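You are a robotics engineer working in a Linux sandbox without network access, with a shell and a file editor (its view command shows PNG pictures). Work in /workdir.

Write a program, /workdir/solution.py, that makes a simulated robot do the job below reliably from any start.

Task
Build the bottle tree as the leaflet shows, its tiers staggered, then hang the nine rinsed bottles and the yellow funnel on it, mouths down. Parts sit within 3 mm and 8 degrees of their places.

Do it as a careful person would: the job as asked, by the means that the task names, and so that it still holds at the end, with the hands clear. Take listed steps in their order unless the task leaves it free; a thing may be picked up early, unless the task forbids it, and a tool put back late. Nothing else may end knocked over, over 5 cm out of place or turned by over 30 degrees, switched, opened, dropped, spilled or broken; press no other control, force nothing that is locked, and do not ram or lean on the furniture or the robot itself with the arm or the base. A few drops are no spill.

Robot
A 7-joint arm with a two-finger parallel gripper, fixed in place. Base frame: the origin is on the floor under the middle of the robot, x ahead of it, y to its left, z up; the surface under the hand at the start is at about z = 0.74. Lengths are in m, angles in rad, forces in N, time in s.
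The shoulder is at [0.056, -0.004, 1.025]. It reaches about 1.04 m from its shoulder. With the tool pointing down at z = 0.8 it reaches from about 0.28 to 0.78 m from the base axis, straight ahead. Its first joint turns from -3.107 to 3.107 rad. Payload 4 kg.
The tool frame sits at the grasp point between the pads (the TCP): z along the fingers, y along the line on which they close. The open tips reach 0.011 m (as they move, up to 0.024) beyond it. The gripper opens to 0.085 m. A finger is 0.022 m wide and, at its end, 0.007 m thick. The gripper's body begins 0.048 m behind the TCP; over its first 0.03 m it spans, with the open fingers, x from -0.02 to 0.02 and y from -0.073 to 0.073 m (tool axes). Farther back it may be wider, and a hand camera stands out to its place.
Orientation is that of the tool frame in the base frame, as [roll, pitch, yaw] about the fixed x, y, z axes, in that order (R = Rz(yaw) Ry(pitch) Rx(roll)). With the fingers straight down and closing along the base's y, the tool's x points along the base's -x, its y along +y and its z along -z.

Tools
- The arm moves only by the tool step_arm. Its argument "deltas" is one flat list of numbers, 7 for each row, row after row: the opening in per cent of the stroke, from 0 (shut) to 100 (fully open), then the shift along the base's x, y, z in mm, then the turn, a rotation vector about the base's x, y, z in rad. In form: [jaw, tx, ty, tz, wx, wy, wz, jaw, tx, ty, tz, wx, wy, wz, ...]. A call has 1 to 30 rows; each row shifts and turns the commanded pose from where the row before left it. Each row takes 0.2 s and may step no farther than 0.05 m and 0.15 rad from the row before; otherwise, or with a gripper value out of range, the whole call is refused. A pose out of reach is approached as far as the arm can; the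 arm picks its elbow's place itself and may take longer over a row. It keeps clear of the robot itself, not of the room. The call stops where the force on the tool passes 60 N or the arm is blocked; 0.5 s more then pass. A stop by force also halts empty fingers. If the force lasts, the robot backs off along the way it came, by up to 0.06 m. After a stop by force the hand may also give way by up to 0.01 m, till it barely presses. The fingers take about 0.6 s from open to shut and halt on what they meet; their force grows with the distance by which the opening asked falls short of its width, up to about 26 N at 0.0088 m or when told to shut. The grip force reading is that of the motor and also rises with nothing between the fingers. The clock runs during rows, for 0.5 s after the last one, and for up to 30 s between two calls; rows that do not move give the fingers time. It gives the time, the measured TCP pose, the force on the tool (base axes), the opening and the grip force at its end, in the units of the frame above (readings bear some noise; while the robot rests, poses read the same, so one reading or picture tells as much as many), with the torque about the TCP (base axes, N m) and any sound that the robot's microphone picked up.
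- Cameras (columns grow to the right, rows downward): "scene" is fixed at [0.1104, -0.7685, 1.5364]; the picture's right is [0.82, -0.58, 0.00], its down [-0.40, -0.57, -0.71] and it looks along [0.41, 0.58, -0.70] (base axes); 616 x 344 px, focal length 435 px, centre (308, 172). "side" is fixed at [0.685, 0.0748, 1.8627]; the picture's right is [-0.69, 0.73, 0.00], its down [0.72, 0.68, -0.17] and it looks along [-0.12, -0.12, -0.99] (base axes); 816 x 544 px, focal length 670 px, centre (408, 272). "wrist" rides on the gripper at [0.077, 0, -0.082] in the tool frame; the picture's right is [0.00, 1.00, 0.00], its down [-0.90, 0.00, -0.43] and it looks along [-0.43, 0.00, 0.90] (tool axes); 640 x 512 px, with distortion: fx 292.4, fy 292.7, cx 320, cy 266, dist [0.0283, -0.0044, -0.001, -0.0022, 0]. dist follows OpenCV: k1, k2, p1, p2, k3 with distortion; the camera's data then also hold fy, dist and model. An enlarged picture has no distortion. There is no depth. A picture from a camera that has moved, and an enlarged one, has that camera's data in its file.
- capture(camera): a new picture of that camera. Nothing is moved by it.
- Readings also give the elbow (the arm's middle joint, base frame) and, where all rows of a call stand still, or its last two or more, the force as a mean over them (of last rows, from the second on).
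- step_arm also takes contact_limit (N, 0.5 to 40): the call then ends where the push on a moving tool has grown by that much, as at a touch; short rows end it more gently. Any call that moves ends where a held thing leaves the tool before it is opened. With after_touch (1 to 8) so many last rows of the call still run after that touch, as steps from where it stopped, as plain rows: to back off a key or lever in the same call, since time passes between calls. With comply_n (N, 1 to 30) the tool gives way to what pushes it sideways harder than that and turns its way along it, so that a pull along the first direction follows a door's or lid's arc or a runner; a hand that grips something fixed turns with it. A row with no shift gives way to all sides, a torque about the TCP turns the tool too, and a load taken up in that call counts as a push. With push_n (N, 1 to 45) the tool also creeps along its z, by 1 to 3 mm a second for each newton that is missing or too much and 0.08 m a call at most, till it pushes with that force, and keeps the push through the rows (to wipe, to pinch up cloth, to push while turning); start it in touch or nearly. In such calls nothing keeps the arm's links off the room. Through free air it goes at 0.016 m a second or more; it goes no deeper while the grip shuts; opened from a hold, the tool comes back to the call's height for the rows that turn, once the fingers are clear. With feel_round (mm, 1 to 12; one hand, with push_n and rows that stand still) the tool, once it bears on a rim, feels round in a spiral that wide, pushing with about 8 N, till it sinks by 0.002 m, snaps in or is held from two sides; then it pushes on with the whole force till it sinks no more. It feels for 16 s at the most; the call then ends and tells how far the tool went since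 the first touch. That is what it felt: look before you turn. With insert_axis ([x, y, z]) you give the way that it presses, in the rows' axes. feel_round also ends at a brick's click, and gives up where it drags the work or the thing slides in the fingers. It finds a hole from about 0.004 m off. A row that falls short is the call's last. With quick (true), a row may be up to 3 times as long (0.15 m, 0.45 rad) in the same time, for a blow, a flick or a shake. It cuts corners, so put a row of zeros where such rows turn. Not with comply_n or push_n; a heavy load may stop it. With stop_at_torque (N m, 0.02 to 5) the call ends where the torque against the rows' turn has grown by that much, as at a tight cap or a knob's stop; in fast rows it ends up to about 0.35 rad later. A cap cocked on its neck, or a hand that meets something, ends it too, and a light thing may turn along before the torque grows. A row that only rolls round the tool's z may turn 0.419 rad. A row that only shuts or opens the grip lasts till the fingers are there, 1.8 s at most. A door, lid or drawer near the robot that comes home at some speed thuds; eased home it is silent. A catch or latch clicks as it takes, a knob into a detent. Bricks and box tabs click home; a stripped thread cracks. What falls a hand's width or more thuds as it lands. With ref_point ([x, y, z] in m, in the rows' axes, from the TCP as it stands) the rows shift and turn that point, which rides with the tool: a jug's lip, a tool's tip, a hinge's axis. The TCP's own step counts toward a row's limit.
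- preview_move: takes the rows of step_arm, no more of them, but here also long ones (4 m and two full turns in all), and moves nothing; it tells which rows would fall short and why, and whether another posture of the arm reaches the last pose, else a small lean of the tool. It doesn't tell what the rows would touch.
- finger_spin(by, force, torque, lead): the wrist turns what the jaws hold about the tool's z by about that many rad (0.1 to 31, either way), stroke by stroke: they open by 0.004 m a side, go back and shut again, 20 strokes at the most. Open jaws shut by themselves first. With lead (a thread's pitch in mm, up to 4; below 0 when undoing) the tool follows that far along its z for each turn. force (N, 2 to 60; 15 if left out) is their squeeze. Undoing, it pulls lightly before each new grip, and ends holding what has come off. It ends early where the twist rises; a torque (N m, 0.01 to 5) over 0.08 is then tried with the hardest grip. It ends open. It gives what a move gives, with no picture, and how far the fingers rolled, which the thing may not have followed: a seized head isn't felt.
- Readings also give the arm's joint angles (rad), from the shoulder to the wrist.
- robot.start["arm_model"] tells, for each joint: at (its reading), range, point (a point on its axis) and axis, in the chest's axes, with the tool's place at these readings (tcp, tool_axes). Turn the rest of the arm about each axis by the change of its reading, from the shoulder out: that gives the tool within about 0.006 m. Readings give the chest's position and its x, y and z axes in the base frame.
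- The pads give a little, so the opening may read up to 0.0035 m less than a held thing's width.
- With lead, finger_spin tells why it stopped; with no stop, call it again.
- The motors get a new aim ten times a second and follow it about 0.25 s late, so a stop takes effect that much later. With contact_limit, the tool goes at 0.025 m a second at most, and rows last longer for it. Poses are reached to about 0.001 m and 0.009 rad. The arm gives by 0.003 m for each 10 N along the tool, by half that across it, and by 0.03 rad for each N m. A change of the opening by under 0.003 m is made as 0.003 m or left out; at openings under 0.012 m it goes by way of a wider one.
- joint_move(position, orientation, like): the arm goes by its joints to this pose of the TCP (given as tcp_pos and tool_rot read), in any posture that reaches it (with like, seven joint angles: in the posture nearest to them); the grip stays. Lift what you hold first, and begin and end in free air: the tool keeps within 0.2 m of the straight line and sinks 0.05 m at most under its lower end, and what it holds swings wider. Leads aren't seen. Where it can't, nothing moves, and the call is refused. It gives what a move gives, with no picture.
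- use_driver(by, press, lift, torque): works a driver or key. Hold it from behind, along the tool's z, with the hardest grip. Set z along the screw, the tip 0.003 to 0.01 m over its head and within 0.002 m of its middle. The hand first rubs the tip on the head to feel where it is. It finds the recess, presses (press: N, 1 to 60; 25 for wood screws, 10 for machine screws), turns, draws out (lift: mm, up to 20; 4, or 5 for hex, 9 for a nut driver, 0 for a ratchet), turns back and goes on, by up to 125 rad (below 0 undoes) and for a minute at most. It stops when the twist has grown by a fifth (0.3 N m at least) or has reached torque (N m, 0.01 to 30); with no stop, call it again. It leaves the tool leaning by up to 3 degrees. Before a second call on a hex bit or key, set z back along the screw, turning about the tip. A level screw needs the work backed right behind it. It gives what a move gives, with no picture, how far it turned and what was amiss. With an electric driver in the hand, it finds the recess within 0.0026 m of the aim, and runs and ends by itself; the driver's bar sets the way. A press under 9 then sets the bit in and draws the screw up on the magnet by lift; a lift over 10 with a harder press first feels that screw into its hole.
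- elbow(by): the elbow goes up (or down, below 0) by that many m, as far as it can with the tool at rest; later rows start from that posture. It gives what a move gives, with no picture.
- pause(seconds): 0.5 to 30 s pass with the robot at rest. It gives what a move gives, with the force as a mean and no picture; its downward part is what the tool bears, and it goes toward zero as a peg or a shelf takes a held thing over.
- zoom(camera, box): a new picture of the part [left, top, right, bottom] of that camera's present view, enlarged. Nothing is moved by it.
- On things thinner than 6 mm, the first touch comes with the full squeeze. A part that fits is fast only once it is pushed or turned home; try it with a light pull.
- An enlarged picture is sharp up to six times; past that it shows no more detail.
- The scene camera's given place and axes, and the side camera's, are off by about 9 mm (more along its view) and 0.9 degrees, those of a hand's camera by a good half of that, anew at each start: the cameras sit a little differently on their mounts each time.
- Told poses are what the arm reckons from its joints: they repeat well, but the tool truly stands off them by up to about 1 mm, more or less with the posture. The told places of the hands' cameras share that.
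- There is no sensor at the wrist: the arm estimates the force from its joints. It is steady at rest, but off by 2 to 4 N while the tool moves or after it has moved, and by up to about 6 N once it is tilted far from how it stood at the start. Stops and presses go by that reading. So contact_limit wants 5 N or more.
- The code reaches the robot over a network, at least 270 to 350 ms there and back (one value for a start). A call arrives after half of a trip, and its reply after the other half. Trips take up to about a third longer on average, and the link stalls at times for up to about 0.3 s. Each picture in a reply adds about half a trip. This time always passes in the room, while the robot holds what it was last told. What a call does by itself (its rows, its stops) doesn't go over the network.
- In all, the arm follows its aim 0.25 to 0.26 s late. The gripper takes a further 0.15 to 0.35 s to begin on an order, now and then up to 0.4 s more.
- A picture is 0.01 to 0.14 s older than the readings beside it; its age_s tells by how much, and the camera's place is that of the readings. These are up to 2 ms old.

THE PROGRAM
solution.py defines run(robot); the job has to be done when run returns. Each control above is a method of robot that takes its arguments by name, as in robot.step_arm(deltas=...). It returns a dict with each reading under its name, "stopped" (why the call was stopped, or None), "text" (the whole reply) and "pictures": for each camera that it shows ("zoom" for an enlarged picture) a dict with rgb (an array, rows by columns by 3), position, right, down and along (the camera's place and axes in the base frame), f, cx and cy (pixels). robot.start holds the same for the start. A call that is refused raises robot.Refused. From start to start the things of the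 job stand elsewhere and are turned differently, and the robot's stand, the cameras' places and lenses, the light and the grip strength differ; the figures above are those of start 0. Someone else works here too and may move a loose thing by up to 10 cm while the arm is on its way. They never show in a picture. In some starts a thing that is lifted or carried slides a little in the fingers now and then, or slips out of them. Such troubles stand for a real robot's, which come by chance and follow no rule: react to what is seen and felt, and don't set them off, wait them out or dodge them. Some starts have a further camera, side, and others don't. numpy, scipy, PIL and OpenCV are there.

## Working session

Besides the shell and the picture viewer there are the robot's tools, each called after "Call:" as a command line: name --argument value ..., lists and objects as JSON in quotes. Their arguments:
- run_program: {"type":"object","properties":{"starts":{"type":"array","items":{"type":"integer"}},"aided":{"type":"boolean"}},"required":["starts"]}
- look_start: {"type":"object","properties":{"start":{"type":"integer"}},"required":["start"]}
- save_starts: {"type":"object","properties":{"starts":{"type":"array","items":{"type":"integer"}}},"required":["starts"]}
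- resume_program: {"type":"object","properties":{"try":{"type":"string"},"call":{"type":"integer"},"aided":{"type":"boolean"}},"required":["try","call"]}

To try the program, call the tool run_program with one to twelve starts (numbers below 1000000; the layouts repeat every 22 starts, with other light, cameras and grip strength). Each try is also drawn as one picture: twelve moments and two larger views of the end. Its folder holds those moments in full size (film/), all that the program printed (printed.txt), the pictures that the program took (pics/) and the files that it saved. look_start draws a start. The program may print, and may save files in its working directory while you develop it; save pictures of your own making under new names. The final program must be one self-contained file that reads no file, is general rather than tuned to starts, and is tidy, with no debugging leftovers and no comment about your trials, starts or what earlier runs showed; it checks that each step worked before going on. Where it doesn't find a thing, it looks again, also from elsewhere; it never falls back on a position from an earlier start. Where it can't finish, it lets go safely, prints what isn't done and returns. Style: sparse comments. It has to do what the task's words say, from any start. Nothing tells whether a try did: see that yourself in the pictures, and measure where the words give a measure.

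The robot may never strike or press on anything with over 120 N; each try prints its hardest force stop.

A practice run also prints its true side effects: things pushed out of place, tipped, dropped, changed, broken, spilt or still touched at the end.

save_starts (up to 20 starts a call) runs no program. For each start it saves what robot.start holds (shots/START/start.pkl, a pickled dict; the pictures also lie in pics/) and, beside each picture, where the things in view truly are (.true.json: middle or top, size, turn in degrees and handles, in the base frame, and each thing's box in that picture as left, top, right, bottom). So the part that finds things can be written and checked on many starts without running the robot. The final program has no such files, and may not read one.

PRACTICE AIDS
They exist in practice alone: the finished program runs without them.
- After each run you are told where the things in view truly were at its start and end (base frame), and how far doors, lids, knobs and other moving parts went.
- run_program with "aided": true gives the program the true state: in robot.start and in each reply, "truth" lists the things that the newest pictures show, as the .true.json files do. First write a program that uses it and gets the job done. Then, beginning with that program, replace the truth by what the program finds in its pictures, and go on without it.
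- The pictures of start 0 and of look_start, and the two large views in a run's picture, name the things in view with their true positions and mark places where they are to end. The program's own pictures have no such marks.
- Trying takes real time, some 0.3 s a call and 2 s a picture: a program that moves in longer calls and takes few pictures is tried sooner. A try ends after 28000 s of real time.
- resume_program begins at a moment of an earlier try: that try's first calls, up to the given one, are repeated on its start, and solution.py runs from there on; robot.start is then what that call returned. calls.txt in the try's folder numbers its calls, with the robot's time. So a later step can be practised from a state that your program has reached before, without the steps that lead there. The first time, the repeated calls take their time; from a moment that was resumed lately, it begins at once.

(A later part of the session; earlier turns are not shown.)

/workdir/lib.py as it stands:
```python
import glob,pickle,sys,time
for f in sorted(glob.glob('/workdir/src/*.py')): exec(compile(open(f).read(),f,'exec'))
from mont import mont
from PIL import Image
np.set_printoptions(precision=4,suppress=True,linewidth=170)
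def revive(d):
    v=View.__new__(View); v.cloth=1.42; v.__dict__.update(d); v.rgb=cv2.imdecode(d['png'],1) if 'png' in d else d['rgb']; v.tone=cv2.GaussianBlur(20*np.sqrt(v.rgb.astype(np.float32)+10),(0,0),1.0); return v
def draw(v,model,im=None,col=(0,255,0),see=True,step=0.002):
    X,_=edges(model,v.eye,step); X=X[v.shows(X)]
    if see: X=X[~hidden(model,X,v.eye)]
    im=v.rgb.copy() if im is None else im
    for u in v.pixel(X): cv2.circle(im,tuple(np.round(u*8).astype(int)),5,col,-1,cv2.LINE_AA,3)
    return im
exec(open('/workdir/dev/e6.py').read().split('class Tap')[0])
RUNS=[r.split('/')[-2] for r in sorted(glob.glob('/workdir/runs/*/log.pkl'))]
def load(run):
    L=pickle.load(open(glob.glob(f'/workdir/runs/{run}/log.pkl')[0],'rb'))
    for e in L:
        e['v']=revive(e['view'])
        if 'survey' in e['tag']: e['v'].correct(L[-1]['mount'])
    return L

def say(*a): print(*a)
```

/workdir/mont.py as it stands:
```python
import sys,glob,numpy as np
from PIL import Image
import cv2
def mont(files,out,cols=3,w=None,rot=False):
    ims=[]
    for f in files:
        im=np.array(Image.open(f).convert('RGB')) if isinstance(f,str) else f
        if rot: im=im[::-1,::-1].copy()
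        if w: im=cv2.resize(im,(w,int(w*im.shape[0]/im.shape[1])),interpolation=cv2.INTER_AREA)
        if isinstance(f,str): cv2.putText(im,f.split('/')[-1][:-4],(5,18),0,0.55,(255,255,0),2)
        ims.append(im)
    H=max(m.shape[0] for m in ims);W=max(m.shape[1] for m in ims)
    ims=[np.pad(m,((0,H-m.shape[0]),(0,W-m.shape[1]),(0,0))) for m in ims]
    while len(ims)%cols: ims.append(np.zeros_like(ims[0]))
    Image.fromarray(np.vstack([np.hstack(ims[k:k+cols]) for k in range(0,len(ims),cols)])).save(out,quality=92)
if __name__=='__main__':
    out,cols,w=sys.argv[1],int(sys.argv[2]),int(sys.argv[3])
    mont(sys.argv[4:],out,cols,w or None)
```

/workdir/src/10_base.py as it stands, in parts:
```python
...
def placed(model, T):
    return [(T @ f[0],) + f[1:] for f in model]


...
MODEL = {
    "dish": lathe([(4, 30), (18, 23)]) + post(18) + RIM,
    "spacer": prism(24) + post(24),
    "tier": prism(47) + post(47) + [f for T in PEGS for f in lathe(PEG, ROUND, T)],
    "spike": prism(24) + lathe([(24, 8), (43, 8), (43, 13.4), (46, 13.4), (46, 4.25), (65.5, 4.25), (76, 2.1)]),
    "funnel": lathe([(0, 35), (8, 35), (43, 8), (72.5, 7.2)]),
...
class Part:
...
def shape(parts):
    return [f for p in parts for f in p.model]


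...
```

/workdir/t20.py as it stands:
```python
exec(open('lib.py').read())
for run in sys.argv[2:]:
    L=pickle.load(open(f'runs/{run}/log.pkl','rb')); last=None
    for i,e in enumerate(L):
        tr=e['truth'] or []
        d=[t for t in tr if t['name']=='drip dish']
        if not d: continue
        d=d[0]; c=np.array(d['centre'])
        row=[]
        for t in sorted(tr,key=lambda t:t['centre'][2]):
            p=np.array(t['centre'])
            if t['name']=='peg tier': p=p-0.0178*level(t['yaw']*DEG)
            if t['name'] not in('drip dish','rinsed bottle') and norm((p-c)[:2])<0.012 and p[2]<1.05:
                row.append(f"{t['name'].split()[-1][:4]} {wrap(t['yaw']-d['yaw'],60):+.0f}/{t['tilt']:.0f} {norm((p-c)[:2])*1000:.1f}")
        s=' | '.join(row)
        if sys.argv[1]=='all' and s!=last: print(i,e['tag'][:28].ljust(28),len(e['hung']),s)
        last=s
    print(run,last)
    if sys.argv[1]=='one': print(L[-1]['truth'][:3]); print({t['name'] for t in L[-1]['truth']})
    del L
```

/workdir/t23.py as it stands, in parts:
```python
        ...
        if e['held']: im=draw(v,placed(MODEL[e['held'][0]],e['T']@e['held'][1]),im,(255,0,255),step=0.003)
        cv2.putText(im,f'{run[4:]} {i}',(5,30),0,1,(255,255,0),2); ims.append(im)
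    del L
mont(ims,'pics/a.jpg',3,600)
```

Call:
run_program --starts '[34,35,36,37,38,39,40,41,42,43,45,51]' --aided true

```text
start 34: the program ran to its end; ended at 631 s after 302 calls; force stops 0; side effects: none; picture: runs/016_start34/film.png
truly, at the start (base frame, m): drip dish middle [0.617, -0.119, 0.757], turned 85.0 degrees; white spacer middle [0.443, -0.113, 0.76], turned 22.0 degrees; peg tier middle [0.481, -0.371, 0.776], turned 101.0 degrees; rinsed bottle middle [0.381, 0.101, 0.763], turned -177.0 degrees; rinsed bottle middle [0.371, 0.241, 0.763], turned -177.0 degrees; rinsed bottle middle [0.45, 0.106, 0.763], turned -177.0 degrees; peg tier middle [0.449, -0.644, 0.776], turned -60.0 degrees; rinsed bottle middle [0.44, 0.246, 0.763], turned -177.0 degrees; rinsed bottle middle [0.518, 0.111, 0.763], turned -177.0 degrees; rinsed bottle middle [0.509, 0.251, 0.763], turned -177.0 degrees; peg tier middle [0.665, -0.375, 0.776], turned 89.0 degrees; rinsed bottle middle [0.587, 0.116, 0.763], turned -177.0 degrees; rinsed bottle middle [0.578, 0.255, 0.763], turned -177.0 degrees; rinsed bottle middle [0.656, 0.121, 0.763], turned -177.0 degrees; white spacer middle [0.356, -0.166, 0.76], turned 58.0 degrees; top spike middle [0.341, -0.251, 0.778], turned -35.0 degrees
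truly, at the end (base frame, m): drip dish middle [0.617, -0.119, 0.757], turned 85.0 degrees; white spacer middle [0.617, -0.119, 0.778], turned 25.0 degrees; peg tier middle [0.602, -0.11, 0.818], turned 145.0 degrees; rinsed bottle middle [0.61, -0.198, 0.851], turned 42.0 degrees; rinsed bottle middle [0.687, -0.086, 0.851], turned -65.0 degrees; rinsed bottle middle [0.681, -0.164, 0.898], turned 36.0 degrees; peg tier middle [0.632, -0.112, 0.912], turned 26.0 degrees; rinsed bottle middle [0.552, -0.076, 0.945], turned 146.0 degrees; rinsed bottle middle [0.553, -0.076, 0.852], turned -88.0 degrees; rinsed bottle middle [0.611, -0.197, 0.946], turned -22.0 degrees; peg tier middle [0.618, -0.102, 0.865], turned 85.0 degrees; rinsed bottle middle [0.547, -0.153, 0.899], turned -92.0 degrees; rinsed bottle middle [0.623, -0.043, 0.9], turned 66.0 degrees; rinsed bottle middle [0.687, -0.086, 0.946], turned 31.0 degrees; white spacer middle [0.617, -0.12, 0.943], turned 86.0 degrees; top spike middle [0.617, -0.12, 0.985], turned 26.0 degrees
The tree is built; the nine bottles and the funnel hang on it.
time None cpu 49

start 35: the program ran to its end; ended at 846 s after 330 calls; force stops 0; side effects: none; picture: runs/016_start35/film.png
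truly, at the start (base frame, m): drip dish middle [0.62, -0.159, 0.757], turned 14.0 degrees; white spacer middle [0.438, -0.011, 0.76], turned 154.0 degrees; peg tier middle [0.427, -0.426, 0.776], turned -158.0 degrees; rinsed bottle middle [0.474, 0.13, 0.763], turned -179.0 degrees; rinsed bottle middle [0.47, 0.27, 0.763], turned -179.0 degrees; rinsed bottle middle [0.543, 0.132, 0.763], turned -179.0 degrees; peg tier middle [0.518, -0.614, 0.776], turned -150.0 degrees; rinsed bottle middle [0.539, 0.272, 0.763], turned -179.0 degrees; rinsed bottle middle [0.612, 0.134, 0.763], turned -179.0 degrees; rinsed bottle middle [0.608, 0.274, 0.763], turned -179.0 degrees; peg tier middle [0.747, -0.405, 0.776], turned 17.0 degrees; rinsed bottle middle [0.681, 0.136, 0.763], turned -179.0 degrees; rinsed bottle middle [0.677, 0.276, 0.763], turned -179.0 degrees; rinsed bottle middle [0.749, 0.138, 0.763], turned -179.0 degrees; white spacer middle [0.426, -0.115, 0.76], turned -145.0 degrees; top spike middle [0.437, -0.297, 0.778], turned 24.0 degrees
truly, at the end (base frame, m): drip dish middle [0.619, -0.159, 0.757], turned 14.0 degrees; white spacer middle [0.619, -0.16, 0.943], turned -161.0 degrees; peg tier middle [0.603, -0.165, 0.818], turned -161.0 degrees; rinsed bottle middle [0.677, -0.211, 0.852], turned 44.0 degrees; rinsed bottle middle [0.47, 0.27, 0.763], turned -179.0 degrees; rinsed bottle middle [0.541, 0.134, 0.763], turned -179.0 degrees; peg tier middle [0.603, -0.165, 0.912], turned -161.0 degrees; rinsed bottle middle [0.539, 0.272, 0.763], turned -179.0 degrees; rinsed bottle middle [0.633, -0.083, 0.852], turned -29.0 degrees; rinsed bottle middle [0.608, 0.274, 0.763], turned -179.0 degrees; peg tier middle [0.635, -0.154, 0.865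], turned 19.0 degrees; rinsed bottle middle [0.681, 0.136, 0.763], turned -179.0 degrees; rinsed bottle middle [0.676, 0.276, 0.763], turned -179.0 degrees; rinsed bottle middle [0.749, 0.138, 0.763], turned -179.0 degrees; white spacer middle [0.619, -0.16, 0.778], turned -165.0 degrees; top spike middle [0.618, -0.159, 0.985], turned 79.0 degrees
Trying again: the tree is not where it was
Trying again: the tree is not where it was
Trying again: the tree is not where it was
Trying again: the tree is not where it was
Trying again: the tree is not where it was
Not done: funnel, 7 bottles
time 845.8 cpu 121

start 36: the program ran to its end; ended at 644 s after 306 calls; force stops 0; side effects: none; picture: runs/016_start36/film.png
truly, at the start (base frame, m): drip dish middle [0.671, -0.106, 0.757], turned -88.0 degrees; white spacer middle [0.448, -0.173, 0.76], turned 108.0 degrees; peg tier middle [0.566, -0.381, 0.776], turned -88.0 degrees; rinsed bottle middle [0.458, 0.168, 0.763], turned -179.0 degrees; rinsed bottle middle [0.454, 0.308, 0.763], turned -179.0 degrees; rinsed bottle middle [0.527, 0.17, 0.763], turned -179.0 degrees; peg tier middle [0.532, -0.584, 0.776], turned -21.0 degrees; rinsed bottle middle [0.523, 0.31, 0.763], turned -179.0 degrees; rinsed bottle middle [0.596, 0.172, 0.763], turned -179.0 degrees; rinsed bottle middle [0.592, 0.312, 0.763], turned -179.0 degrees; peg tier middle [0.79, -0.341, 0.776], turned 180.0 degrees; rinsed bottle middle [0.665, 0.174, 0.763], turned -179.0 degrees; rinsed bottle middle [0.661, 0.314, 0.763], turned -179.0 degrees; rinsed bottle middle [0.734, 0.176, 0.763], turned -179.0 degrees; white spacer middle [0.484, -0.08, 0.76], turned 106.0 degrees; top spike middle [0.406, -0.014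, 0.778], turned 91.0 degrees
truly, at the end (base frame, m): drip dish middle [0.671, -0.106, 0.757], turned -88.0 degrees; white spacer middle [0.671, -0.105, 0.943], turned 90.0 degrees; peg tier middle [0.671, -0.122, 0.818], turned -89.0 degrees; rinsed bottle middle [0.739, -0.065, 0.851], turned -60.0 degrees; rinsed bottle middle [0.738, -0.143, 0.899], turned 32.0 degrees; rinsed bottle middle [0.603, -0.066, 0.851], turned -100.0 degrees; peg tier middle [0.671, -0.087, 0.865], turned 90.0 degrees; rinsed bottle middle [0.605, -0.066, 0.947], turned 128.0 degrees; rinsed bottle middle [0.672, -0.183, 0.851], turned 20.0 degrees; rinsed bottle middle [0.67, -0.182, 0.946], turned -24.0 degrees; peg tier middle [0.671, -0.122, 0.912], turned -90.0 degrees; rinsed bottle middle [0.67, -0.026, 0.898], turned 47.0 degrees; rinsed bottle middle [0.737, -0.065, 0.947], turned -23.0 degrees; rinsed bottle middle [0.604, -0.143, 0.899], turned -66.0 degrees; white spacer middle [0.671, -0.105, 0.778], turned 91.0 degrees; top spike middle [0.67, -0.104, 0.985], turned 90.0 degrees
The tree is built; the nine bottles and the funnel hang on it.
time None cpu 49

start 37: the program ran to its end; ended at 796 s after 365 calls; force stops 0; side effects: none; picture: runs/016_start37/film.png
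truly, at the start (base frame, m): drip dish middle [0.63, -0.1, 0.757], turned -60.0 degrees; white spacer middle [0.417, 0.029, 0.76], turned -59.0 degrees; peg tier middle [0.492, -0.369, 0.776], turned 24.0 degrees; rinsed bottle middle [0.432, 0.172, 0.763], turned 174.0 degrees; rinsed bottle middle [0.445, 0.312, 0.763], turned 174.0 degrees; rinsed bottle middle [0.501, 0.166, 0.763], turned 174.0 degrees; peg tier middle [0.596, -0.615, 0.776], turned -107.0 degrees; rinsed bottle middle [0.513, 0.306, 0.763], turned 174.0 degrees; rinsed bottle middle [0.569, 0.16, 0.763], turned 174.0 degrees; rinsed bottle middle [0.582, 0.299, 0.763], turned 174.0 degrees; peg tier middle [0.723, -0.37, 0.776], turned 116.0 degrees; rinsed bottle middle [0.638, 0.154, 0.763], turned 174.0 degrees; rinsed bottle middle [0.651, 0.293, 0.763], turned 174.0 degrees; rinsed bottle middle [0.707, 0.148, 0.763], turned 174.0 degrees; white spacer middle [0.428, -0.113, 0.76], turned -14.0 degrees; top spike middle [0.41, -0.179, 0.778], turned -72.0 degrees
truly, at the end (base frame, m): drip dish middle [0.63, -0.1, 0.757], turned -60.0 degrees; white spacer middle [0.63, -0.099, 0.943], turned -121.0 degrees; peg tier middle [0.639, -0.085, 0.818], turned 59.0 degrees; rinsed bottle middle [0.671, -0.032, 0.851], turned -31.0 degrees; rinsed bottle middle [0.708, -0.101, 0.898], turned 42.0 degrees; rinsed bottle middle [0.552, -0.098, 0.851], turned -91.0 degrees; peg tier middle [0.612, -0.099, 0.912], turned 179.0 degrees; rinsed bottle middle [0.667, -0.166, 0.947], turned -3.0 degrees; rinsed bottle middle [0.668, -0.168, 0.851], turned 49.0 degrees; rinsed bottle middle [0.553, -0.098, 0.947], turned -99.0 degrees; peg tier middle [0.622, -0.084, 0.865], turned 118.0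 degrees; rinsed bottle middle [0.589, -0.166, 0.898], turned 15.0 degrees; rinsed bottle middle [0.67, -0.033, 0.946], turned 14.0 degrees; rinsed bottle middle [0.593, -0.03, 0.898], turned 118.0 degrees; white spacer middle [0.63, -0.1, 0.778], turned -61.0 degrees; top spike middle [0.63, -0.099, 0.985], turned -61.0 degrees
!! call 74 stopped in row 1: the held thing left the tool; the commande ['time_s: 147.5', 'tcp_pos: [0.7261, -0.3803, 0.8686]', 'width: 0.0']
Trying again: stopped in row 1: the held thing left the tool; the commanded pose is now the measured one
!! call 113 stopped in row 3: the held thing left the tool; the commande ['time_s: 236.7', 'tcp_pos: [0.5971, -0.5844, 0.8638]', 'width: 0.0']
Trying again: stopped in row 3: the held thing left the tool; the commanded pose is now the measured one
The tree is built; the nine bottles and the funnel hang on it.
time None cpu 77

start 38: the program ran to its end; ended at 642 s after 303 calls; force stops 0; side effects: none; picture: runs/016_start38/film.png
truly, at the start (base frame, m): drip dish middle [0.512, -0.114, 0.757], turned -116.0 degrees; white spacer middle [0.312, -0.035, 0.76], turned -143.0 degrees; peg tier middle [0.372, -0.351, 0.776], turned -83.0 degrees; rinsed bottle middle [0.367, 0.219, 0.763], turned 164.0 degrees; rinsed bottle middle [0.406, 0.353, 0.763], turned 164.0 degrees; rinsed bottle middle [0.433, 0.2, 0.763], turned 164.0 degrees; peg tier middle [0.443, -0.571, 0.776], turned 93.0 degrees; rinsed bottle middle [0.472, 0.334, 0.763], turned 164.0 degrees; rinsed bottle middle [0.5, 0.181, 0.763], turned 164.0 degrees; rinsed bottle middle [0.538, 0.315, 0.763], turned 164.0 degrees; peg tier middle [0.567, -0.379, 0.776], turned -94.0 degrees; rinsed bottle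 middle [0.566, 0.162, 0.763], turned 164.0 degrees; rinsed bottle middle [0.605, 0.296, 0.763], turned 164.0 degrees; rinsed bottle middle [0.632, 0.142, 0.763], turned 164.0 degrees; white spacer middle [0.307, -0.203, 0.76], turned -75.0 degrees; top spike middle [0.391, -0.467, 0.778], turned -108.0 degrees
truly, at the end (base frame, m): drip dish middle [0.512, -0.114, 0.757], turned -116.0 degrees; white spacer middle [0.511, -0.115, 0.943], turned -117.0 degrees; peg tier middle [0.521, -0.129, 0.818], turned -56.0 degrees; rinsed bottle middle [0.547, -0.044, 0.851], turned -27.0 degrees; rinsed bottle middle [0.59, -0.11, 0.898], turned 48.0 degrees; rinsed bottle middle [0.555, -0.18, 0.851], turned 34.0 degrees; peg tier middle [0.494, -0.116, 0.912], turned -177.0 degrees; rinsed bottle middle [0.547, -0.045, 0.945], turned 63.0 degrees; rinsed bottle middle [0.434, -0.12, 0.851], turned 94.0 degrees; rinsed bottle middle [0.435, -0.119, 0.947], turned -94.0 degrees; peg tier middle [0.504, -0.13, 0.865], turned -116.0 degrees; rinsed bottle middle [0.478, -0.186, 0.898], turned 21.0 degrees; rinsed bottle middle [0.553, -0.179, 0.947], turned -3.0 degrees; rinsed bottle middle [0.469, -0.051, 0.9], turned 98.0 degrees; white spacer middle [0.512, -0.114, 0.778], turned -56.0 degrees; top spike middle [0.511, -0.115, 0.985], turned -57.0 degrees
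The tree is built; the nine bottles and the funnel hang on it.
time None cpu 50

start 39: the program ran to its end; ended at 685 s after 326 calls; force stops 0; side effects: none; picture: runs/016_start39/film.png
truly, at the start (base frame, m): drip dish middle [0.49, 0.305, 0.757], turned -127.0 degrees; white spacer middle [0.328, 0.218, 0.76], turned 91.0 degrees; peg tier middle [0.583, 0.026, 0.776], turned 105.0 degrees; rinsed bottle middle [0.242, 0.399, 0.763], turned -132.0 degrees; rinsed bottle middle [0.137, 0.492, 0.763], turned -132.0 degrees; rinsed bottle middle [0.288, 0.451, 0.763], turned -132.0 degrees; peg tier middle [0.777, 0.093, 0.776], turned 137.0 degrees; rinsed bottle middle [0.183, 0.544, 0.763], turned -132.0 degrees; rinsed bottle middle [0.333, 0.502, 0.763], turned -132.0 degrees; rinsed bottle middle [0.229, 0.595, 0.763], turned -132.0 degrees; peg tier middle [0.672, 0.171, 0.776], turned -46.0 degrees; rinsed bottle middle [0.379, 0.554, 0.763], turned -132.0 degrees; rinsed bottle middle [0.275, 0.647, 0.763], turned -132.0 degrees; rinsed bottle middle [0.425, 0.605, 0.763], turned -132.0 degrees; white spacer middle [0.375, 0.175, 0.76], turned 139.0 degrees; top spike middle [0.45, 0.075, 0.778], turned 19.0 degrees
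truly, at the end (base frame, m): drip dish middle [0.49, 0.305, 0.757], turned -127.0 degrees; white spacer middle [0.49, 0.305, 0.778], turned 53.0 degrees; peg tier middle [0.473, 0.306, 0.865], turned 174.0 degrees; rinsed bottle middle [0.568, 0.295, 0.851], turned 83.0 degrees; rinsed bottle middle [0.537, 0.368, 0.898], turned 98.0 degrees; rinsed bottle middle [0.444, 0.241, 0.851], turned 144.0 degrees; peg tier middle [0.48, 0.291, 0.912], turned -128.0 degrees; rinsed bottle middle [0.443, 0.244, 0.947], turned -48.0 degrees; rinsed bottle middle [0.458, 0.376, 0.851], turned 24.0 degrees; rinsed bottle middle [0.566, 0.295, 0.947], turned 52.0 degrees; peg tier middle [0.507, 0.302, 0.818], turned -6.0 degrees; rinsed bottle middle [0.521, 0.232, 0.898], turned 70.0 degrees; rinsed bottle middle [0.46, 0.377, 0.945], turned 156.0 degrees; rinsed bottle middle [0.412, 0.313, 0.898], turned 174.0 degrees; white spacer middle [0.49, 0.304, 0.943], turned 112.0 degrees; top spike middle [0.49, 0.305, 0.985], turned 53.0 degrees
The tree is built; the nine bottles and the funnel hang on it.
time None cpu 51

start 40: the program ran to its end; ended at 658 s after 302 calls; force stops 0; side effects: none; picture: runs/016_start40/film.png
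truly, at the start (base frame, m): drip dish middle [0.672, -0.001, 0.757], turned -19.0 degrees; white spacer middle [0.441, 0.089, 0.76], turned -66.0 degrees; peg tier middle [0.467, -0.261, 0.776], turned -97.0 degrees; rinsed bottle middle [0.437, 0.271, 0.763], turned 173.0 degrees; rinsed bottle middle [0.452, 0.41, 0.763], turned 173.0 degrees; rinsed bottle middle [0.505, 0.263, 0.763], turned 173.0 degrees; peg tier middle [0.587, -0.52, 0.776], turned -44.0 degrees; rinsed bottle middle [0.52, 0.402, 0.763], turned 173.0 degrees; rinsed bottle middle [0.574, 0.256, 0.763], turned 173.0 degrees; rinsed bottle middle [0.589, 0.395, 0.763], turned 173.0 degrees; peg tier middle [0.629, -0.224, 0.776], turned -93.0 degrees; rinsed bottle middle [0.642, 0.248, 0.763], turned 173.0 degrees; rinsed bottle middle [0.658, 0.387, 0.763], turned 173.0 degrees; rinsed bottle middle [0.711, 0.241, 0.763], turned 173.0 degrees; white spacer middle [0.456, -0.004, 0.76], turned 14.0 degrees; top spike middle [0.475, -0.091, 0.778], turned -64.0 degrees
truly, at the end (base frame, m): drip dish middle [0.672, -0.001, 0.757], turned -19.0 degrees; white spacer middle [0.671, -0.001, 0.943], turned -138.0 degrees; peg tier middle [0.688, -0.007, 0.865], turned -20.0 degrees; rinsed bottle middle [0.732, 0.049, 0.851], turned -50.0 degrees; rinsed bottle middle [0.658, 0.076, 0.898], turned -10.0 degrees; rinsed bottle middle [0.685, -0.078, 0.851], turned 29.0 degrees; peg tier middle [0.684, 0.011, 0.912], turned 42.0 degrees; rinsed bottle middle [0.599, 0.023, 0.946], turned 109.0 degrees; rinsed bottle middle [0.598, 0.027, 0.851], turned -91.0 degrees; rinsed bottle middle [0.729, 0.052, 0.945], turned -1.0 degrees; peg tier middle [0.675, -0.018, 0.818], turned -80.0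 degrees; rinsed bottle middle [0.745, -0.028, 0.898], turned 51.0 degrees; rinsed bottle middle [0.688, -0.077, 0.946], turned 8.0 degrees; rinsed bottle middle [0.612, -0.051, 0.898], turned -50.0 degrees; white spacer middle [0.672, -0.001, 0.778], turned -20.0 degrees; top spike middle [0.671, -0.001, 0.985], turned -78.0 degrees
The tree is built; the nine bottles and the funnel hang on it.
time None cpu 50

start 41: the program ran to its end; ended at 734 s after 338 calls; force stops 0; side effects: none; picture: runs/016_start41/film.png
truly, at the start (base frame, m): drip dish middle [0.604, -0.164, 0.757], turned -19.0 degrees; white spacer middle [0.409, -0.028, 0.76], turned -1.0 degrees; peg tier middle [0.436, -0.411, 0.776], turned 0.0 degrees; rinsed bottle middle [0.421, 0.155, 0.763], turned 171.0 degrees; rinsed bottle middle [0.442, 0.294, 0.763], turned 171.0 degrees; rinsed bottle middle [0.489, 0.145, 0.763], turned 171.0 degrees; peg tier middle [0.473, -0.672, 0.776], turned -103.0 degrees; rinsed bottle middle [0.51, 0.284, 0.763], turned 171.0 degrees; rinsed bottle middle [0.558, 0.135, 0.763], turned 171.0 degrees; rinsed bottle middle [0.578, 0.273, 0.763], turned 171.0 degrees; peg tier middle [0.736, -0.429, 0.776], turned 177.0 degrees; rinsed bottle middle [0.626, 0.125, 0.763], turned 171.0 degrees; rinsed bottle middle [0.647, 0.263, 0.763], turned 171.0 degrees; rinsed bottle middle [0.694, 0.114, 0.763], turned 171.0 degrees; white spacer middle [0.352, -0.124, 0.76], turned 8.0 degrees; top spike middle [0.588, -0.428, 0.778], turned 77.0 degrees
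truly, at the end (base frame, m): drip dish middle [0.604, -0.164, 0.757], turned -19.0 degrees; white spacer middle [0.604, -0.164, 0.778], turned -19.0 degrees; peg tier middle [0.617, -0.153, 0.818], turned 40.0 degrees; rinsed bottle middle [0.663, -0.114, 0.851], turned -49.0 degrees; rinsed bottle middle [0.59, -0.089, 0.899], turned 71.0 degrees; rinsed bottle middle [0.53, -0.138, 0.851], turned -63.0 degrees; peg tier middle [0.62, -0.17, 0.865], turned -20.0 degrees; rinsed bottle middle [0.663, -0.113, 0.945], turned 41.0 degrees; rinsed bottle middle [0.678, -0.191, 0.898], turned 23.0 degrees; rinsed bottle middle [0.545, -0.214, 0.899], turned -90.0 degrees; peg tier middle [0.588, -0.159, 0.912], turned 161.0 degrees; rinsed bottle middle [0.618, -0.242, 0.851], turned 30.0 degrees; rinsed bottle middle [0.53, -0.139, 0.945], turned -63.0 degrees; rinsed bottle middle [0.619, -0.24, 0.946], turned -13.0 degrees; white spacer middle [0.604, -0.165, 0.943], turned 41.0 degrees; top spike middle [0.603, -0.165, 0.985], turned 101.0 degrees
!! call 65 stopped in row 3: the held thing left the tool; the commande ['time_s: 143.4', 'tcp_pos: [0.4196, -0.4108, 0.8656]', 'width: 0.0']
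Trying again: stopped in row 3: the held thing left the tool; the commanded pose is now the measured one
The tree is built; the nine bottles and the funnel hang on it.
time None cpu 56

start 42: the program ran to its end; ended at 660 s after 311 calls; force stops 0; side effects: none; picture: runs/016_start42/film.png
truly, at the start (base frame, m): drip dish middle [0.588, -0.148, 0.757], turned -57.0 degrees; white spacer middle [0.362, -0.008, 0.76], turned -38.0 degrees; peg tier middle [0.42, -0.415, 0.776], turned -98.0 degrees; rinsed bottle middle [0.433, 0.118, 0.763], turned -172.0 degrees; rinsed bottle middle [0.412, 0.256, 0.763], turned -172.0 degrees; rinsed bottle middle [0.501, 0.128, 0.763], turned -172.0 degrees; peg tier middle [0.528, -0.624, 0.776], turned 124.0 degrees; rinsed bottle middle [0.48, 0.267, 0.763], turned -172.0 degrees; rinsed bottle middle [0.569, 0.139, 0.763], turned -172.0 degrees; rinsed bottle middle [0.548, 0.277, 0.763], turned -172.0 degrees; peg tier middle [0.634, -0.404, 0.776], turned -83.0 degrees; rinsed bottle middle [0.637, 0.149, 0.763], turned -172.0 degrees; rinsed bottle middle [0.616, 0.287, 0.763], turned -172.0 degrees; rinsed bottle middle [0.706, 0.159, 0.763], turned -172.0 degrees; white spacer middle [0.369, -0.169, 0.76], turned 20.0 degrees; top spike middle [0.378, -0.311, 0.778], turned 94.0 degrees
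truly, at the end (base frame, m): drip dish middle [0.589, -0.149, 0.757], turned -57.0 degrees; white spacer middle [0.588, -0.149, 0.943], turned -59.0 degrees; peg tier middle [0.597, -0.163, 0.818], turned -58.0 degrees; rinsed bottle middle [0.63, -0.215, 0.851], turned 33.0 degrees; rinsed bottle middle [0.547, -0.082, 0.898], turned 78.0 degrees; rinsed bottle middle [0.51, -0.152, 0.851], turned 92.0 degrees; peg tier middle [0.571, -0.149, 0.912], turned -179.0 degrees; rinsed bottle middle [0.628, -0.216, 0.945], turned -16.0 degrees; rinsed bottle middle [0.624, -0.079, 0.852], turned -48.0 degrees; rinsed bottle middle [0.666, -0.147, 0.898], turned -69.0 degrees; peg tier middle [0.58, -0.164, 0.865], turned -118.0 degrees; rinsed bottle middle [0.625, -0.081, 0.946], turned 52.0 degrees; rinsed bottle middle [0.551, -0.218, 0.898], turned 18.0 degrees; rinsed bottle middle [0.511, -0.148, 0.946], turned -105.0 degrees; white spacer middle [0.588, -0.149, 0.778], turned 62.0 degrees; top spike middle [0.587, -0.149, 0.985], turned 121.0 degrees
The tree is built; the nine bottles and the funnel hang on it.
time None cpu 49

start 43: the program ran to its end; ended at 639 s after 311 calls; force stops 0; side effects: none; picture: runs/016_start43/film.png
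truly, at the start (base frame, m): drip dish middle [0.559, -0.054, 0.757], turned 27.0 degrees; white spacer middle [0.36, 0.006, 0.76], turned -9.0 degrees; peg tier middle [0.446, -0.33, 0.776], turned -91.0 degrees; rinsed bottle middle [0.416, 0.253, 0.763], turned 170.0 degrees; rinsed bottle middle [0.438, 0.391, 0.763], turned 170.0 degrees; rinsed bottle middle [0.484, 0.242, 0.763], turned 170.0 degrees; peg tier middle [0.532, -0.489, 0.776], turned 84.0 degrees; rinsed bottle middle [0.506, 0.38, 0.763], turned 170.0 degrees; rinsed bottle middle [0.552, 0.231, 0.763], turned 170.0 degrees; rinsed bottle middle [0.574, 0.369, 0.763], turned 170.0 degrees; peg tier middle [0.603, -0.297, 0.776], turned -78.0 degrees; rinsed bottle middle [0.62, 0.22, 0.763], turned 170.0 degrees; rinsed bottle middle [0.642, 0.358, 0.763], turned 170.0 degrees; rinsed bottle middle [0.688, 0.209, 0.763], turned 170.0 degrees; white spacer middle [0.36, -0.059, 0.76], turned -19.0 degrees; top spike middle [0.348, -0.186, 0.778], turned -51.0 degrees
truly, at the end (base frame, m): drip dish middle [0.559, -0.054, 0.757], turned 27.0 degrees; white spacer middle [0.559, -0.054, 0.943], turned 29.0 degrees; peg tier middle [0.574, -0.063, 0.865], turned -33.0 degrees; rinsed bottle middle [0.555, -0.132, 0.851], turned 43.0 degrees; rinsed bottle middle [0.625, -0.096, 0.898], turned 10.0 degrees; rinsed bottle middle [0.629, -0.018, 0.851], turned -44.0 degrees; peg tier middle [0.544, -0.045, 0.912], turned 149.0 degrees; rinsed bottle middle [0.628, -0.015, 0.945], turned 29.0 degrees; rinsed bottle middle [0.494, -0.01, 0.851], turned -77.0 degrees; rinsed bottle middle [0.558, -0.132, 0.945], turned 46.0 degrees; peg tier middle [0.558, -0.071, 0.818], turned -93.0 degrees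; rinsed bottle middle [0.563, 0.025, 0.898], turned 87.0 degrees; rinsed bottle middle [0.493, -0.014, 0.946], turned 86.0 degrees; rinsed bottle middle [0.489, -0.089, 0.898], turned -82.0 degrees; white spacer middle [0.559, -0.054, 0.778], turned -33.0 degrees; top spike middle [0.559, -0.054, 0.985], turned -31.0 degrees
The tree is built; the nine bottles and the funnel hang on it.
time None cpu 49

start 45: the program ran to its end; ended at 862 s after 385 calls; force stops 0; side effects: none; picture: runs/016_start45/film.png
truly, at the start (base frame, m): drip dish middle [0.648, -0.289, 0.757], turned 90.0 degrees; white spacer middle [0.488, -0.218, 0.76], turned -134.0 degrees; peg tier middle [0.398, -0.507, 0.776], turned -92.0 degrees; rinsed bottle middle [0.42, -0.018, 0.763], turned -171.0 degrees; rinsed bottle middle [0.396, 0.12, 0.763], turned -171.0 degrees; rinsed bottle middle [0.488, -0.006, 0.763], turned -171.0 degrees; peg tier middle [0.468, -0.712, 0.776], turned 116.0 degrees; rinsed bottle middle [0.464, 0.132, 0.763], turned -171.0 degrees; rinsed bottle middle [0.556, 0.006, 0.763], turned -171.0 degrees; rinsed bottle middle [0.532, 0.144, 0.763], turned -171.0 degrees; peg tier middle [0.56, -0.532, 0.776], turned -79.0 degrees; rinsed bottle middle [0.624, 0.018, 0.763], turned -171.0 degrees; rinsed bottle middle [0.599, 0.156, 0.763], turned -171.0 degrees; rinsed bottle middle [0.692, 0.03, 0.763], turned -171.0 degrees; white spacer middle [0.382, -0.219, 0.76], turned 74.0 degrees; top spike middle [0.378, -0.338, 0.778], turned -158.0 degrees
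truly, at the end (base frame, m): drip dish middle [0.648, -0.289, 0.757], turned 90.0 degrees; white spacer middle [0.648, -0.289, 0.778], turned -152.0 degrees; peg tier middle [0.647, -0.306, 0.818], turned -93.0 degrees; rinsed bottle middle [0.644, -0.367, 0.851], turned 16.0 degrees; rinsed bottle middle [0.578, -0.324, 0.898], turned 28.0 degrees; rinsed bottle middle [0.582, -0.246, 0.851], turned -77.0 degrees; peg tier middle [0.633, -0.28, 0.912], turned 150.0 degrees; rinsed bottle middle [0.582, -0.249, 0.946], turned -66.0 degrees; rinsed bottle middle [0.718, -0.253, 0.851], turned -63.0 degrees; rinsed bottle middle [0.716, -0.25, 0.945], turned 30.0 degrees; peg tier middle [0.662, -0.298, 0.865], turned -32.0 degrees; rinsed bottle middle [0.651, -0.21, 0.898], turned 44.0 degrees; rinsed bottle middle [0.648, -0.367, 0.945], turned -19.0 degrees; rinsed bottle middle [0.714, -0.331, 0.898], turned -33.0 degrees; white spacer middle [0.647, -0.289, 0.943], turned -150.0 degrees; top spike middle [0.647, -0.289, 0.985], turned -90.0 degrees
Trying again: the tree is not where it was
Trying again: the tree is not where it was
The tree is built; the nine bottles and the funnel hang on it.
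time None cpu 95

start 51: the program ran to its end; ended at 653 s after 308 calls; force stops 0; side effects: none; picture: runs/016_start51/film.png
truly, at the start (base frame, m): drip dish middle [0.631, -0.161, 0.757], turned -99.0 degrees; white spacer middle [0.452, -0.065, 0.76], turned -29.0 degrees; peg tier middle [0.483, -0.434, 0.776], turned -124.0 degrees; rinsed bottle middle [0.486, 0.13, 0.763], turned 176.0 degrees; rinsed bottle middle [0.495, 0.27, 0.763], turned 176.0 degrees; rinsed bottle middle [0.554, 0.126, 0.763], turned 176.0 degrees; peg tier middle [0.505, -0.636, 0.776], turned -106.0 degrees; rinsed bottle middle [0.563, 0.266, 0.763], turned 176.0 degrees; rinsed bottle middle [0.623, 0.122, 0.763], turned 176.0 degrees; rinsed bottle middle [0.632, 0.261, 0.763], turned 176.0 degrees; peg tier middle [0.66, -0.418, 0.776], turned -104.0 degrees; rinsed bottle middle [0.692, 0.117, 0.763], turned 176.0 degrees; rinsed bottle middle [0.701, 0.257, 0.763], turned 176.0 degrees; rinsed bottle middle [0.761, 0.113, 0.763], turned 176.0 degrees; white spacer middle [0.427, -0.137, 0.76], turned 178.0 degrees; top spike middle [0.444, -0.217, 0.778], turned 136.0 degrees
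truly, at the end (base frame, m): drip dish middle [0.631, -0.161, 0.757], turned -99.0 degrees; white spacer middle [0.631, -0.162, 0.778], turned -39.0 degrees; peg tier middle [0.628, -0.179, 0.818], turned -98.0 degrees; rinsed bottle middle [0.62, -0.24, 0.851], turned 38.0 degrees; rinsed bottle middle [0.704, -0.133, 0.851], turned -68.0 degrees; rinsed bottle middle [0.691, -0.209, 0.9], turned 21.0 degrees; peg tier middle [0.628, -0.178, 0.912], turned -99.0 degrees; rinsed bottle middle [0.559, -0.19, 0.9], turned -77.0 degrees; rinsed bottle middle [0.569, -0.113, 0.851], turned -109.0 degrees; rinsed bottle middle [0.704, -0.134, 0.945], turned 21.0 degrees; peg tier middle [0.644, -0.172, 0.865], turned -38.0 degrees; rinsed bottle middle [0.642, -0.085, 0.899], turned 51.0 degrees; rinsed bottle middle [0.618, -0.237, 0.947], turned -39.0 degrees; rinsed bottle middle [0.57, -0.112, 0.945], turned 141.0 degrees; white spacer middle [0.631, -0.161, 0.943], turned -159.0 degrees; top spike middle [0.63, -0.162, 0.985], turned -159.0 degrees
The tree is built; the nine bottles and the funnel hang on it.
time None cpu 49
```

```bash
cd /workdir; grep -B5 -A0 "PRINT Trying" runs/016_start35/notes.txt | cut -c1-150; echo; grep -B3 "PRINT Trying" runs/016_start45/notes.txt | cut -c1-150; grep -h -E "RESYNC|SHORT" runs/016*/notes.txt | grep -v "\] $" | cut -c1-250 | head; python3 t20.py end $(ls runs | grep -E "^016")
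```

```text
[61 None] sight bottle 1.5 0.48
[62 None] sight bottle 0.7 0.53
[62 366.6] grip 0.0376
[62 368.0] hang 2 1 roll 45 cost 0.04 tilt 55
[63 None] target tier [-0.6  0.2 -0.2  0.  -0.   0.9] 0.29 376
[63 None] PRINT Trying again: the tree is not where it was
--
[72 None] sight bottle 1.9 0.48
[73 None] sight bottle 0.8 0.51
[73 478.4] grip 0.0367
[73 479.8] hang 2 1 roll 45 cost 0.04 tilt 55
[74 None] target tier [  0.3  -0.4  -0.1   0.   -0.  -10.2] 0.3 375
[74 None] PRINT Trying again: the tree is not where it was
--
[83 None] sight bottle 2.5 0.48
[84 None] sight bottle 1.1 0.5
[84 591.6] grip 0.0367
[84 593.1] hang 2 1 roll 45 cost 0.04 tilt 55
[85 None] target tier [ 0.2 -0.1 -0.1  0.  -0.  -7.1] 0.29 367
[85 None] PRINT Trying again: the tree is not where it was
--
[94 None] sight bottle 1.6 0.46
[95 None] sight bottle 1.1 0.51
[95 702.7] grip 0.0363
[95 704.1] hang 2 1 roll 45 cost 0.04 tilt 55
[96 None] target tier [  0.8  -0.2   0.1   0.    0.  -16.9] 0.24 365
[96 None] PRINT Trying again: the tree is not where it was
--
[105 None] sight bottle 2.1 0.47
[106 None] sight bottle 0.7 0.53
[106 816.3] grip 0.0367
[106 817.7] hang 2 1 roll 45 cost 0.04 tilt 55
[107 None] target tier [  0.9  -0.   -0.    0.    0.  -11.6] 0.26 375
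[107 None] PRINT Trying again: the tree is not where it was

[53 316.7] grip 0.0377
[53 318.1] hang 2 2 roll 285 cost 0.01 tilt 55
[54 None] target tier [  1.6   0.1   0.1  -0.   -0.  -24.2] 0.29 302
[54 None] PRINT Trying again: the tree is not where it was
--
[64 431.3] grip 0.0363
[64 432.7] hang 2 2 roll 285 cost 0.01 tilt 55
[65 None] target tier [  0.8  -0.2  -0.    0.   -0.  -19.3] 0.29 280
[65 None] PRINT Trying again: the tree is not where it was
[79 481.3] RESYNC [-0.0008  0.0018 -0.0023] [ 0.0073  0.0007 -0.0071]
[97 607.8] RESYNC [ 0.     -0.0008 -0.0032] [ 0.004  -0.0081 -0.0038]
[104 646.9] RESYNC [-0.0018 -0.0008 -0.0025] [0.0018 0.0013 0.0013]
[43 241.8] RESYNC [-0.0008  0.0004 -0.0035] [0.0021 0.0007 0.0008]
[91 577.5] RESYNC [-0.0008 -0.0006 -0.0029] [0.0001 0.0012 0.0023]
[41 223.8] RESYNC [-0.0008  0.0004 -0.0034] [-0.002  -0.0004 -0.0036]
[73 458.2] RESYNC [-0.0012  0.0014 -0.0034] [-0.0003 -0.0027  0.0009]
[76 473.9] RESYNC [ 0.001   0.0008 -0.0032] [-0.0027  0.0017 -0.0053]
[108 676.8] RESYNC [-0.001   0.0015 -0.0024] [-0.0026 -0.0007  0.0009]
[55 330.7] RESYNC [ 0.0015  0.0019 -0.0026] [ 0.0019 -0.0033  0.0001]
016_start34 spac +0/0 0.0 | tier +0/0 1.3 | tier +0/0 0.9 | tier +1/0 1.3 | spac +1/0 1.0 | spik +1/0 1.0
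016_start35 spac +1/0 1.0 | tier +5/0 0.9 | tier +5/0 1.1 | tier +5/0 0.9 | spac +5/0 1.0 | spik +5/0 1.0
016_start36 spac -1/0 1.0 | tier -1/0 1.8 | tier -2/0 1.2 | tier -2/0 1.8 | spac -2/0 1.0 | spik -2/0 2.2
016_start37 spac -1/0 0.0 | tier -1/0 0.3 | tier -2/0 0.5 | tier -1/0 0.7 | spac -1/0 1.0 | spik -1/0 1.0
016_start38 spac +0/0 0.0 | tier +0/0 1.0 | tier +0/0 0.2 | tier -1/0 1.1 | spac -1/0 1.4 | spik -1/0 1.4
016_start39 spac +0/0 0.0 | tier +1/0 1.3 | tier +1/0 1.1 | tier -1/0 1.0 | spac -1/0 1.0 | spik +0/0 0.0
016_start40 spac -1/0 0.0 | tier -1/0 0.5 | tier -1/0 0.7 | tier +1/0 1.2 | spac +1/0 1.0 | spik +1/0 1.0
016_start41 spac +0/0 0.0 | tier -1/0 0.8 | tier -1/0 0.7 | tier +0/0 1.1 | spac +0/0 1.0 | spik +0/0 1.4
016_start42 spac -1/0 1.0 | tier -1/0 1.8 | tier -1/0 1.0 | tier -2/0 0.4 | spac -2/0 1.0 | spik -2/0 2.0
016_start43 spac +0/0 0.0 | tier +0/0 0.8 | tier +0/0 0.7 | tier +2/0 0.3 | spac +2/0 0.0 | spik +2/0 0.0
016_start45 spac -2/0 0.0 | tier -3/0 0.8 | tier -2/0 1.2 | tier +0/0 0.4 | spac +0/0 1.0 | spik +0/0 1.0
016_start51 spac +0/0 1.0 | tier +1/0 0.6 | tier +1/0 1.0 | tier +0/0 0.6 | spac +0/0 0.0 | spik +0/0 1.4
```

```bash
cd /workdir && sed -n '/] hang 2 0/,/] hang 2 1/p' runs/016_start35/notes.txt | cut -c1-150 | head -32; python3 t20.py all 016_start35 | cut -c1-170; cat > t24.py <<'EOF'
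exec(open('lib.py').read())
ims=[]
for a in sys.argv[1:]:
    run,ii=a.split(':'); L=pickle.load(open(f'runs/{run}/log.pkl','rb'))
    for i in map(int,ii.split(',')):
        e=L[i]; v=revive(e['view']); ims.append(v.rgb.copy()); im=draw(v,shape(Part(k,T) for k,T in e['tree']),step=0.002)
        if e['held']: im=draw(v,placed(MODEL[e['held'][0]],e['T']@e['held'][1]),im,(255,0,255),step=0.003)
        cv2.putText(im,f'{run[4:]} {i}',(5,30),0,1,(255,255,0),2); ims.append(im)
    del L
mont(ims,'pics/a.jpg',2,640)
EOF
python3 t24.py 016_start35:63 016_start45:54
```

```text
[56 325.2] hang 2 0 roll 60 cost 0.0 tilt 55
[57 None] target tier [-3.4  2.4 -0.5 -0.   0.  -5.5] 0.74 267
[58 None] held bottle [ 0.8  0.3  0.6  0.  -0.  -0. ] 0.45
[58 340.3] on 0.2 twist 1.2 [ 2.8  2.9 -1.6] 
[59 None] hung -1.0 0.47
[60 None] tier [ 1.7 -0.6  0.  -0.  -0.  97. ] 0.46
[60 None] tier [-0.7  0.3  0.  -0.   0.  84.7] 0.47
[60 None] tier [-2.1  0.2  0.  -0.   0.  83. ] 0.53
[60 None] plan bottle 0.42
[61 None] sight bottle 1.5 0.48
[62 None] sight bottle 0.7 0.53
[62 366.6] grip 0.0376
[62 368.0] hang 2 1 roll 45 cost 0.04 tilt 55
0 survey                       0 
23 check_top stack              0 spac +0/0 1.0
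31 check_top stack              0 spac +0/0 1.0 | tier +0/0 0.7
35 check_top stack              0 spac +0/0 1.0 | tier +0/0 0.7 | tier +0/0 1.8
39 check_top stack              0 spac +0/0 1.0 | tier +0/0 0.7 | tier +0/0 1.3 | tier +0/0 0.7
43 check_top stack              0 spac +0/0 1.0 | tier +0/0 0.7 | tier +0/0 1.3 | tier +1/0 0.4 | spac +1/0 1.4
47 check_top stack              0 spac +0/0 1.0 | tier +0/0 0.7 | tier +0/0 1.3 | tier +1/0 0.4 | spac +1/0 1.4 | spik +1/0 1.0
53 check_bottle hang            1 spac +0/0 1.0 | tier +0/0 0.7 | tier +0/0 1.8 | tier +0/0 0.7 | spac +0/0 1.4 | spik +0/0 1.0
59 check_bottle hang            2 spac +1/0 1.0 | tier +5/0 0.9 | tier +5/0 1.1 | tier +5/0 0.9 | spac +5/0 1.0 | spik +5/0 1.0
016_start35 spac +1/0 1.0 | tier +5/0 0.9 | tier +5/0 1.1 | tier +5/0 0.9 | spac +5/0 1.0 | spik +5/0 1.0
```

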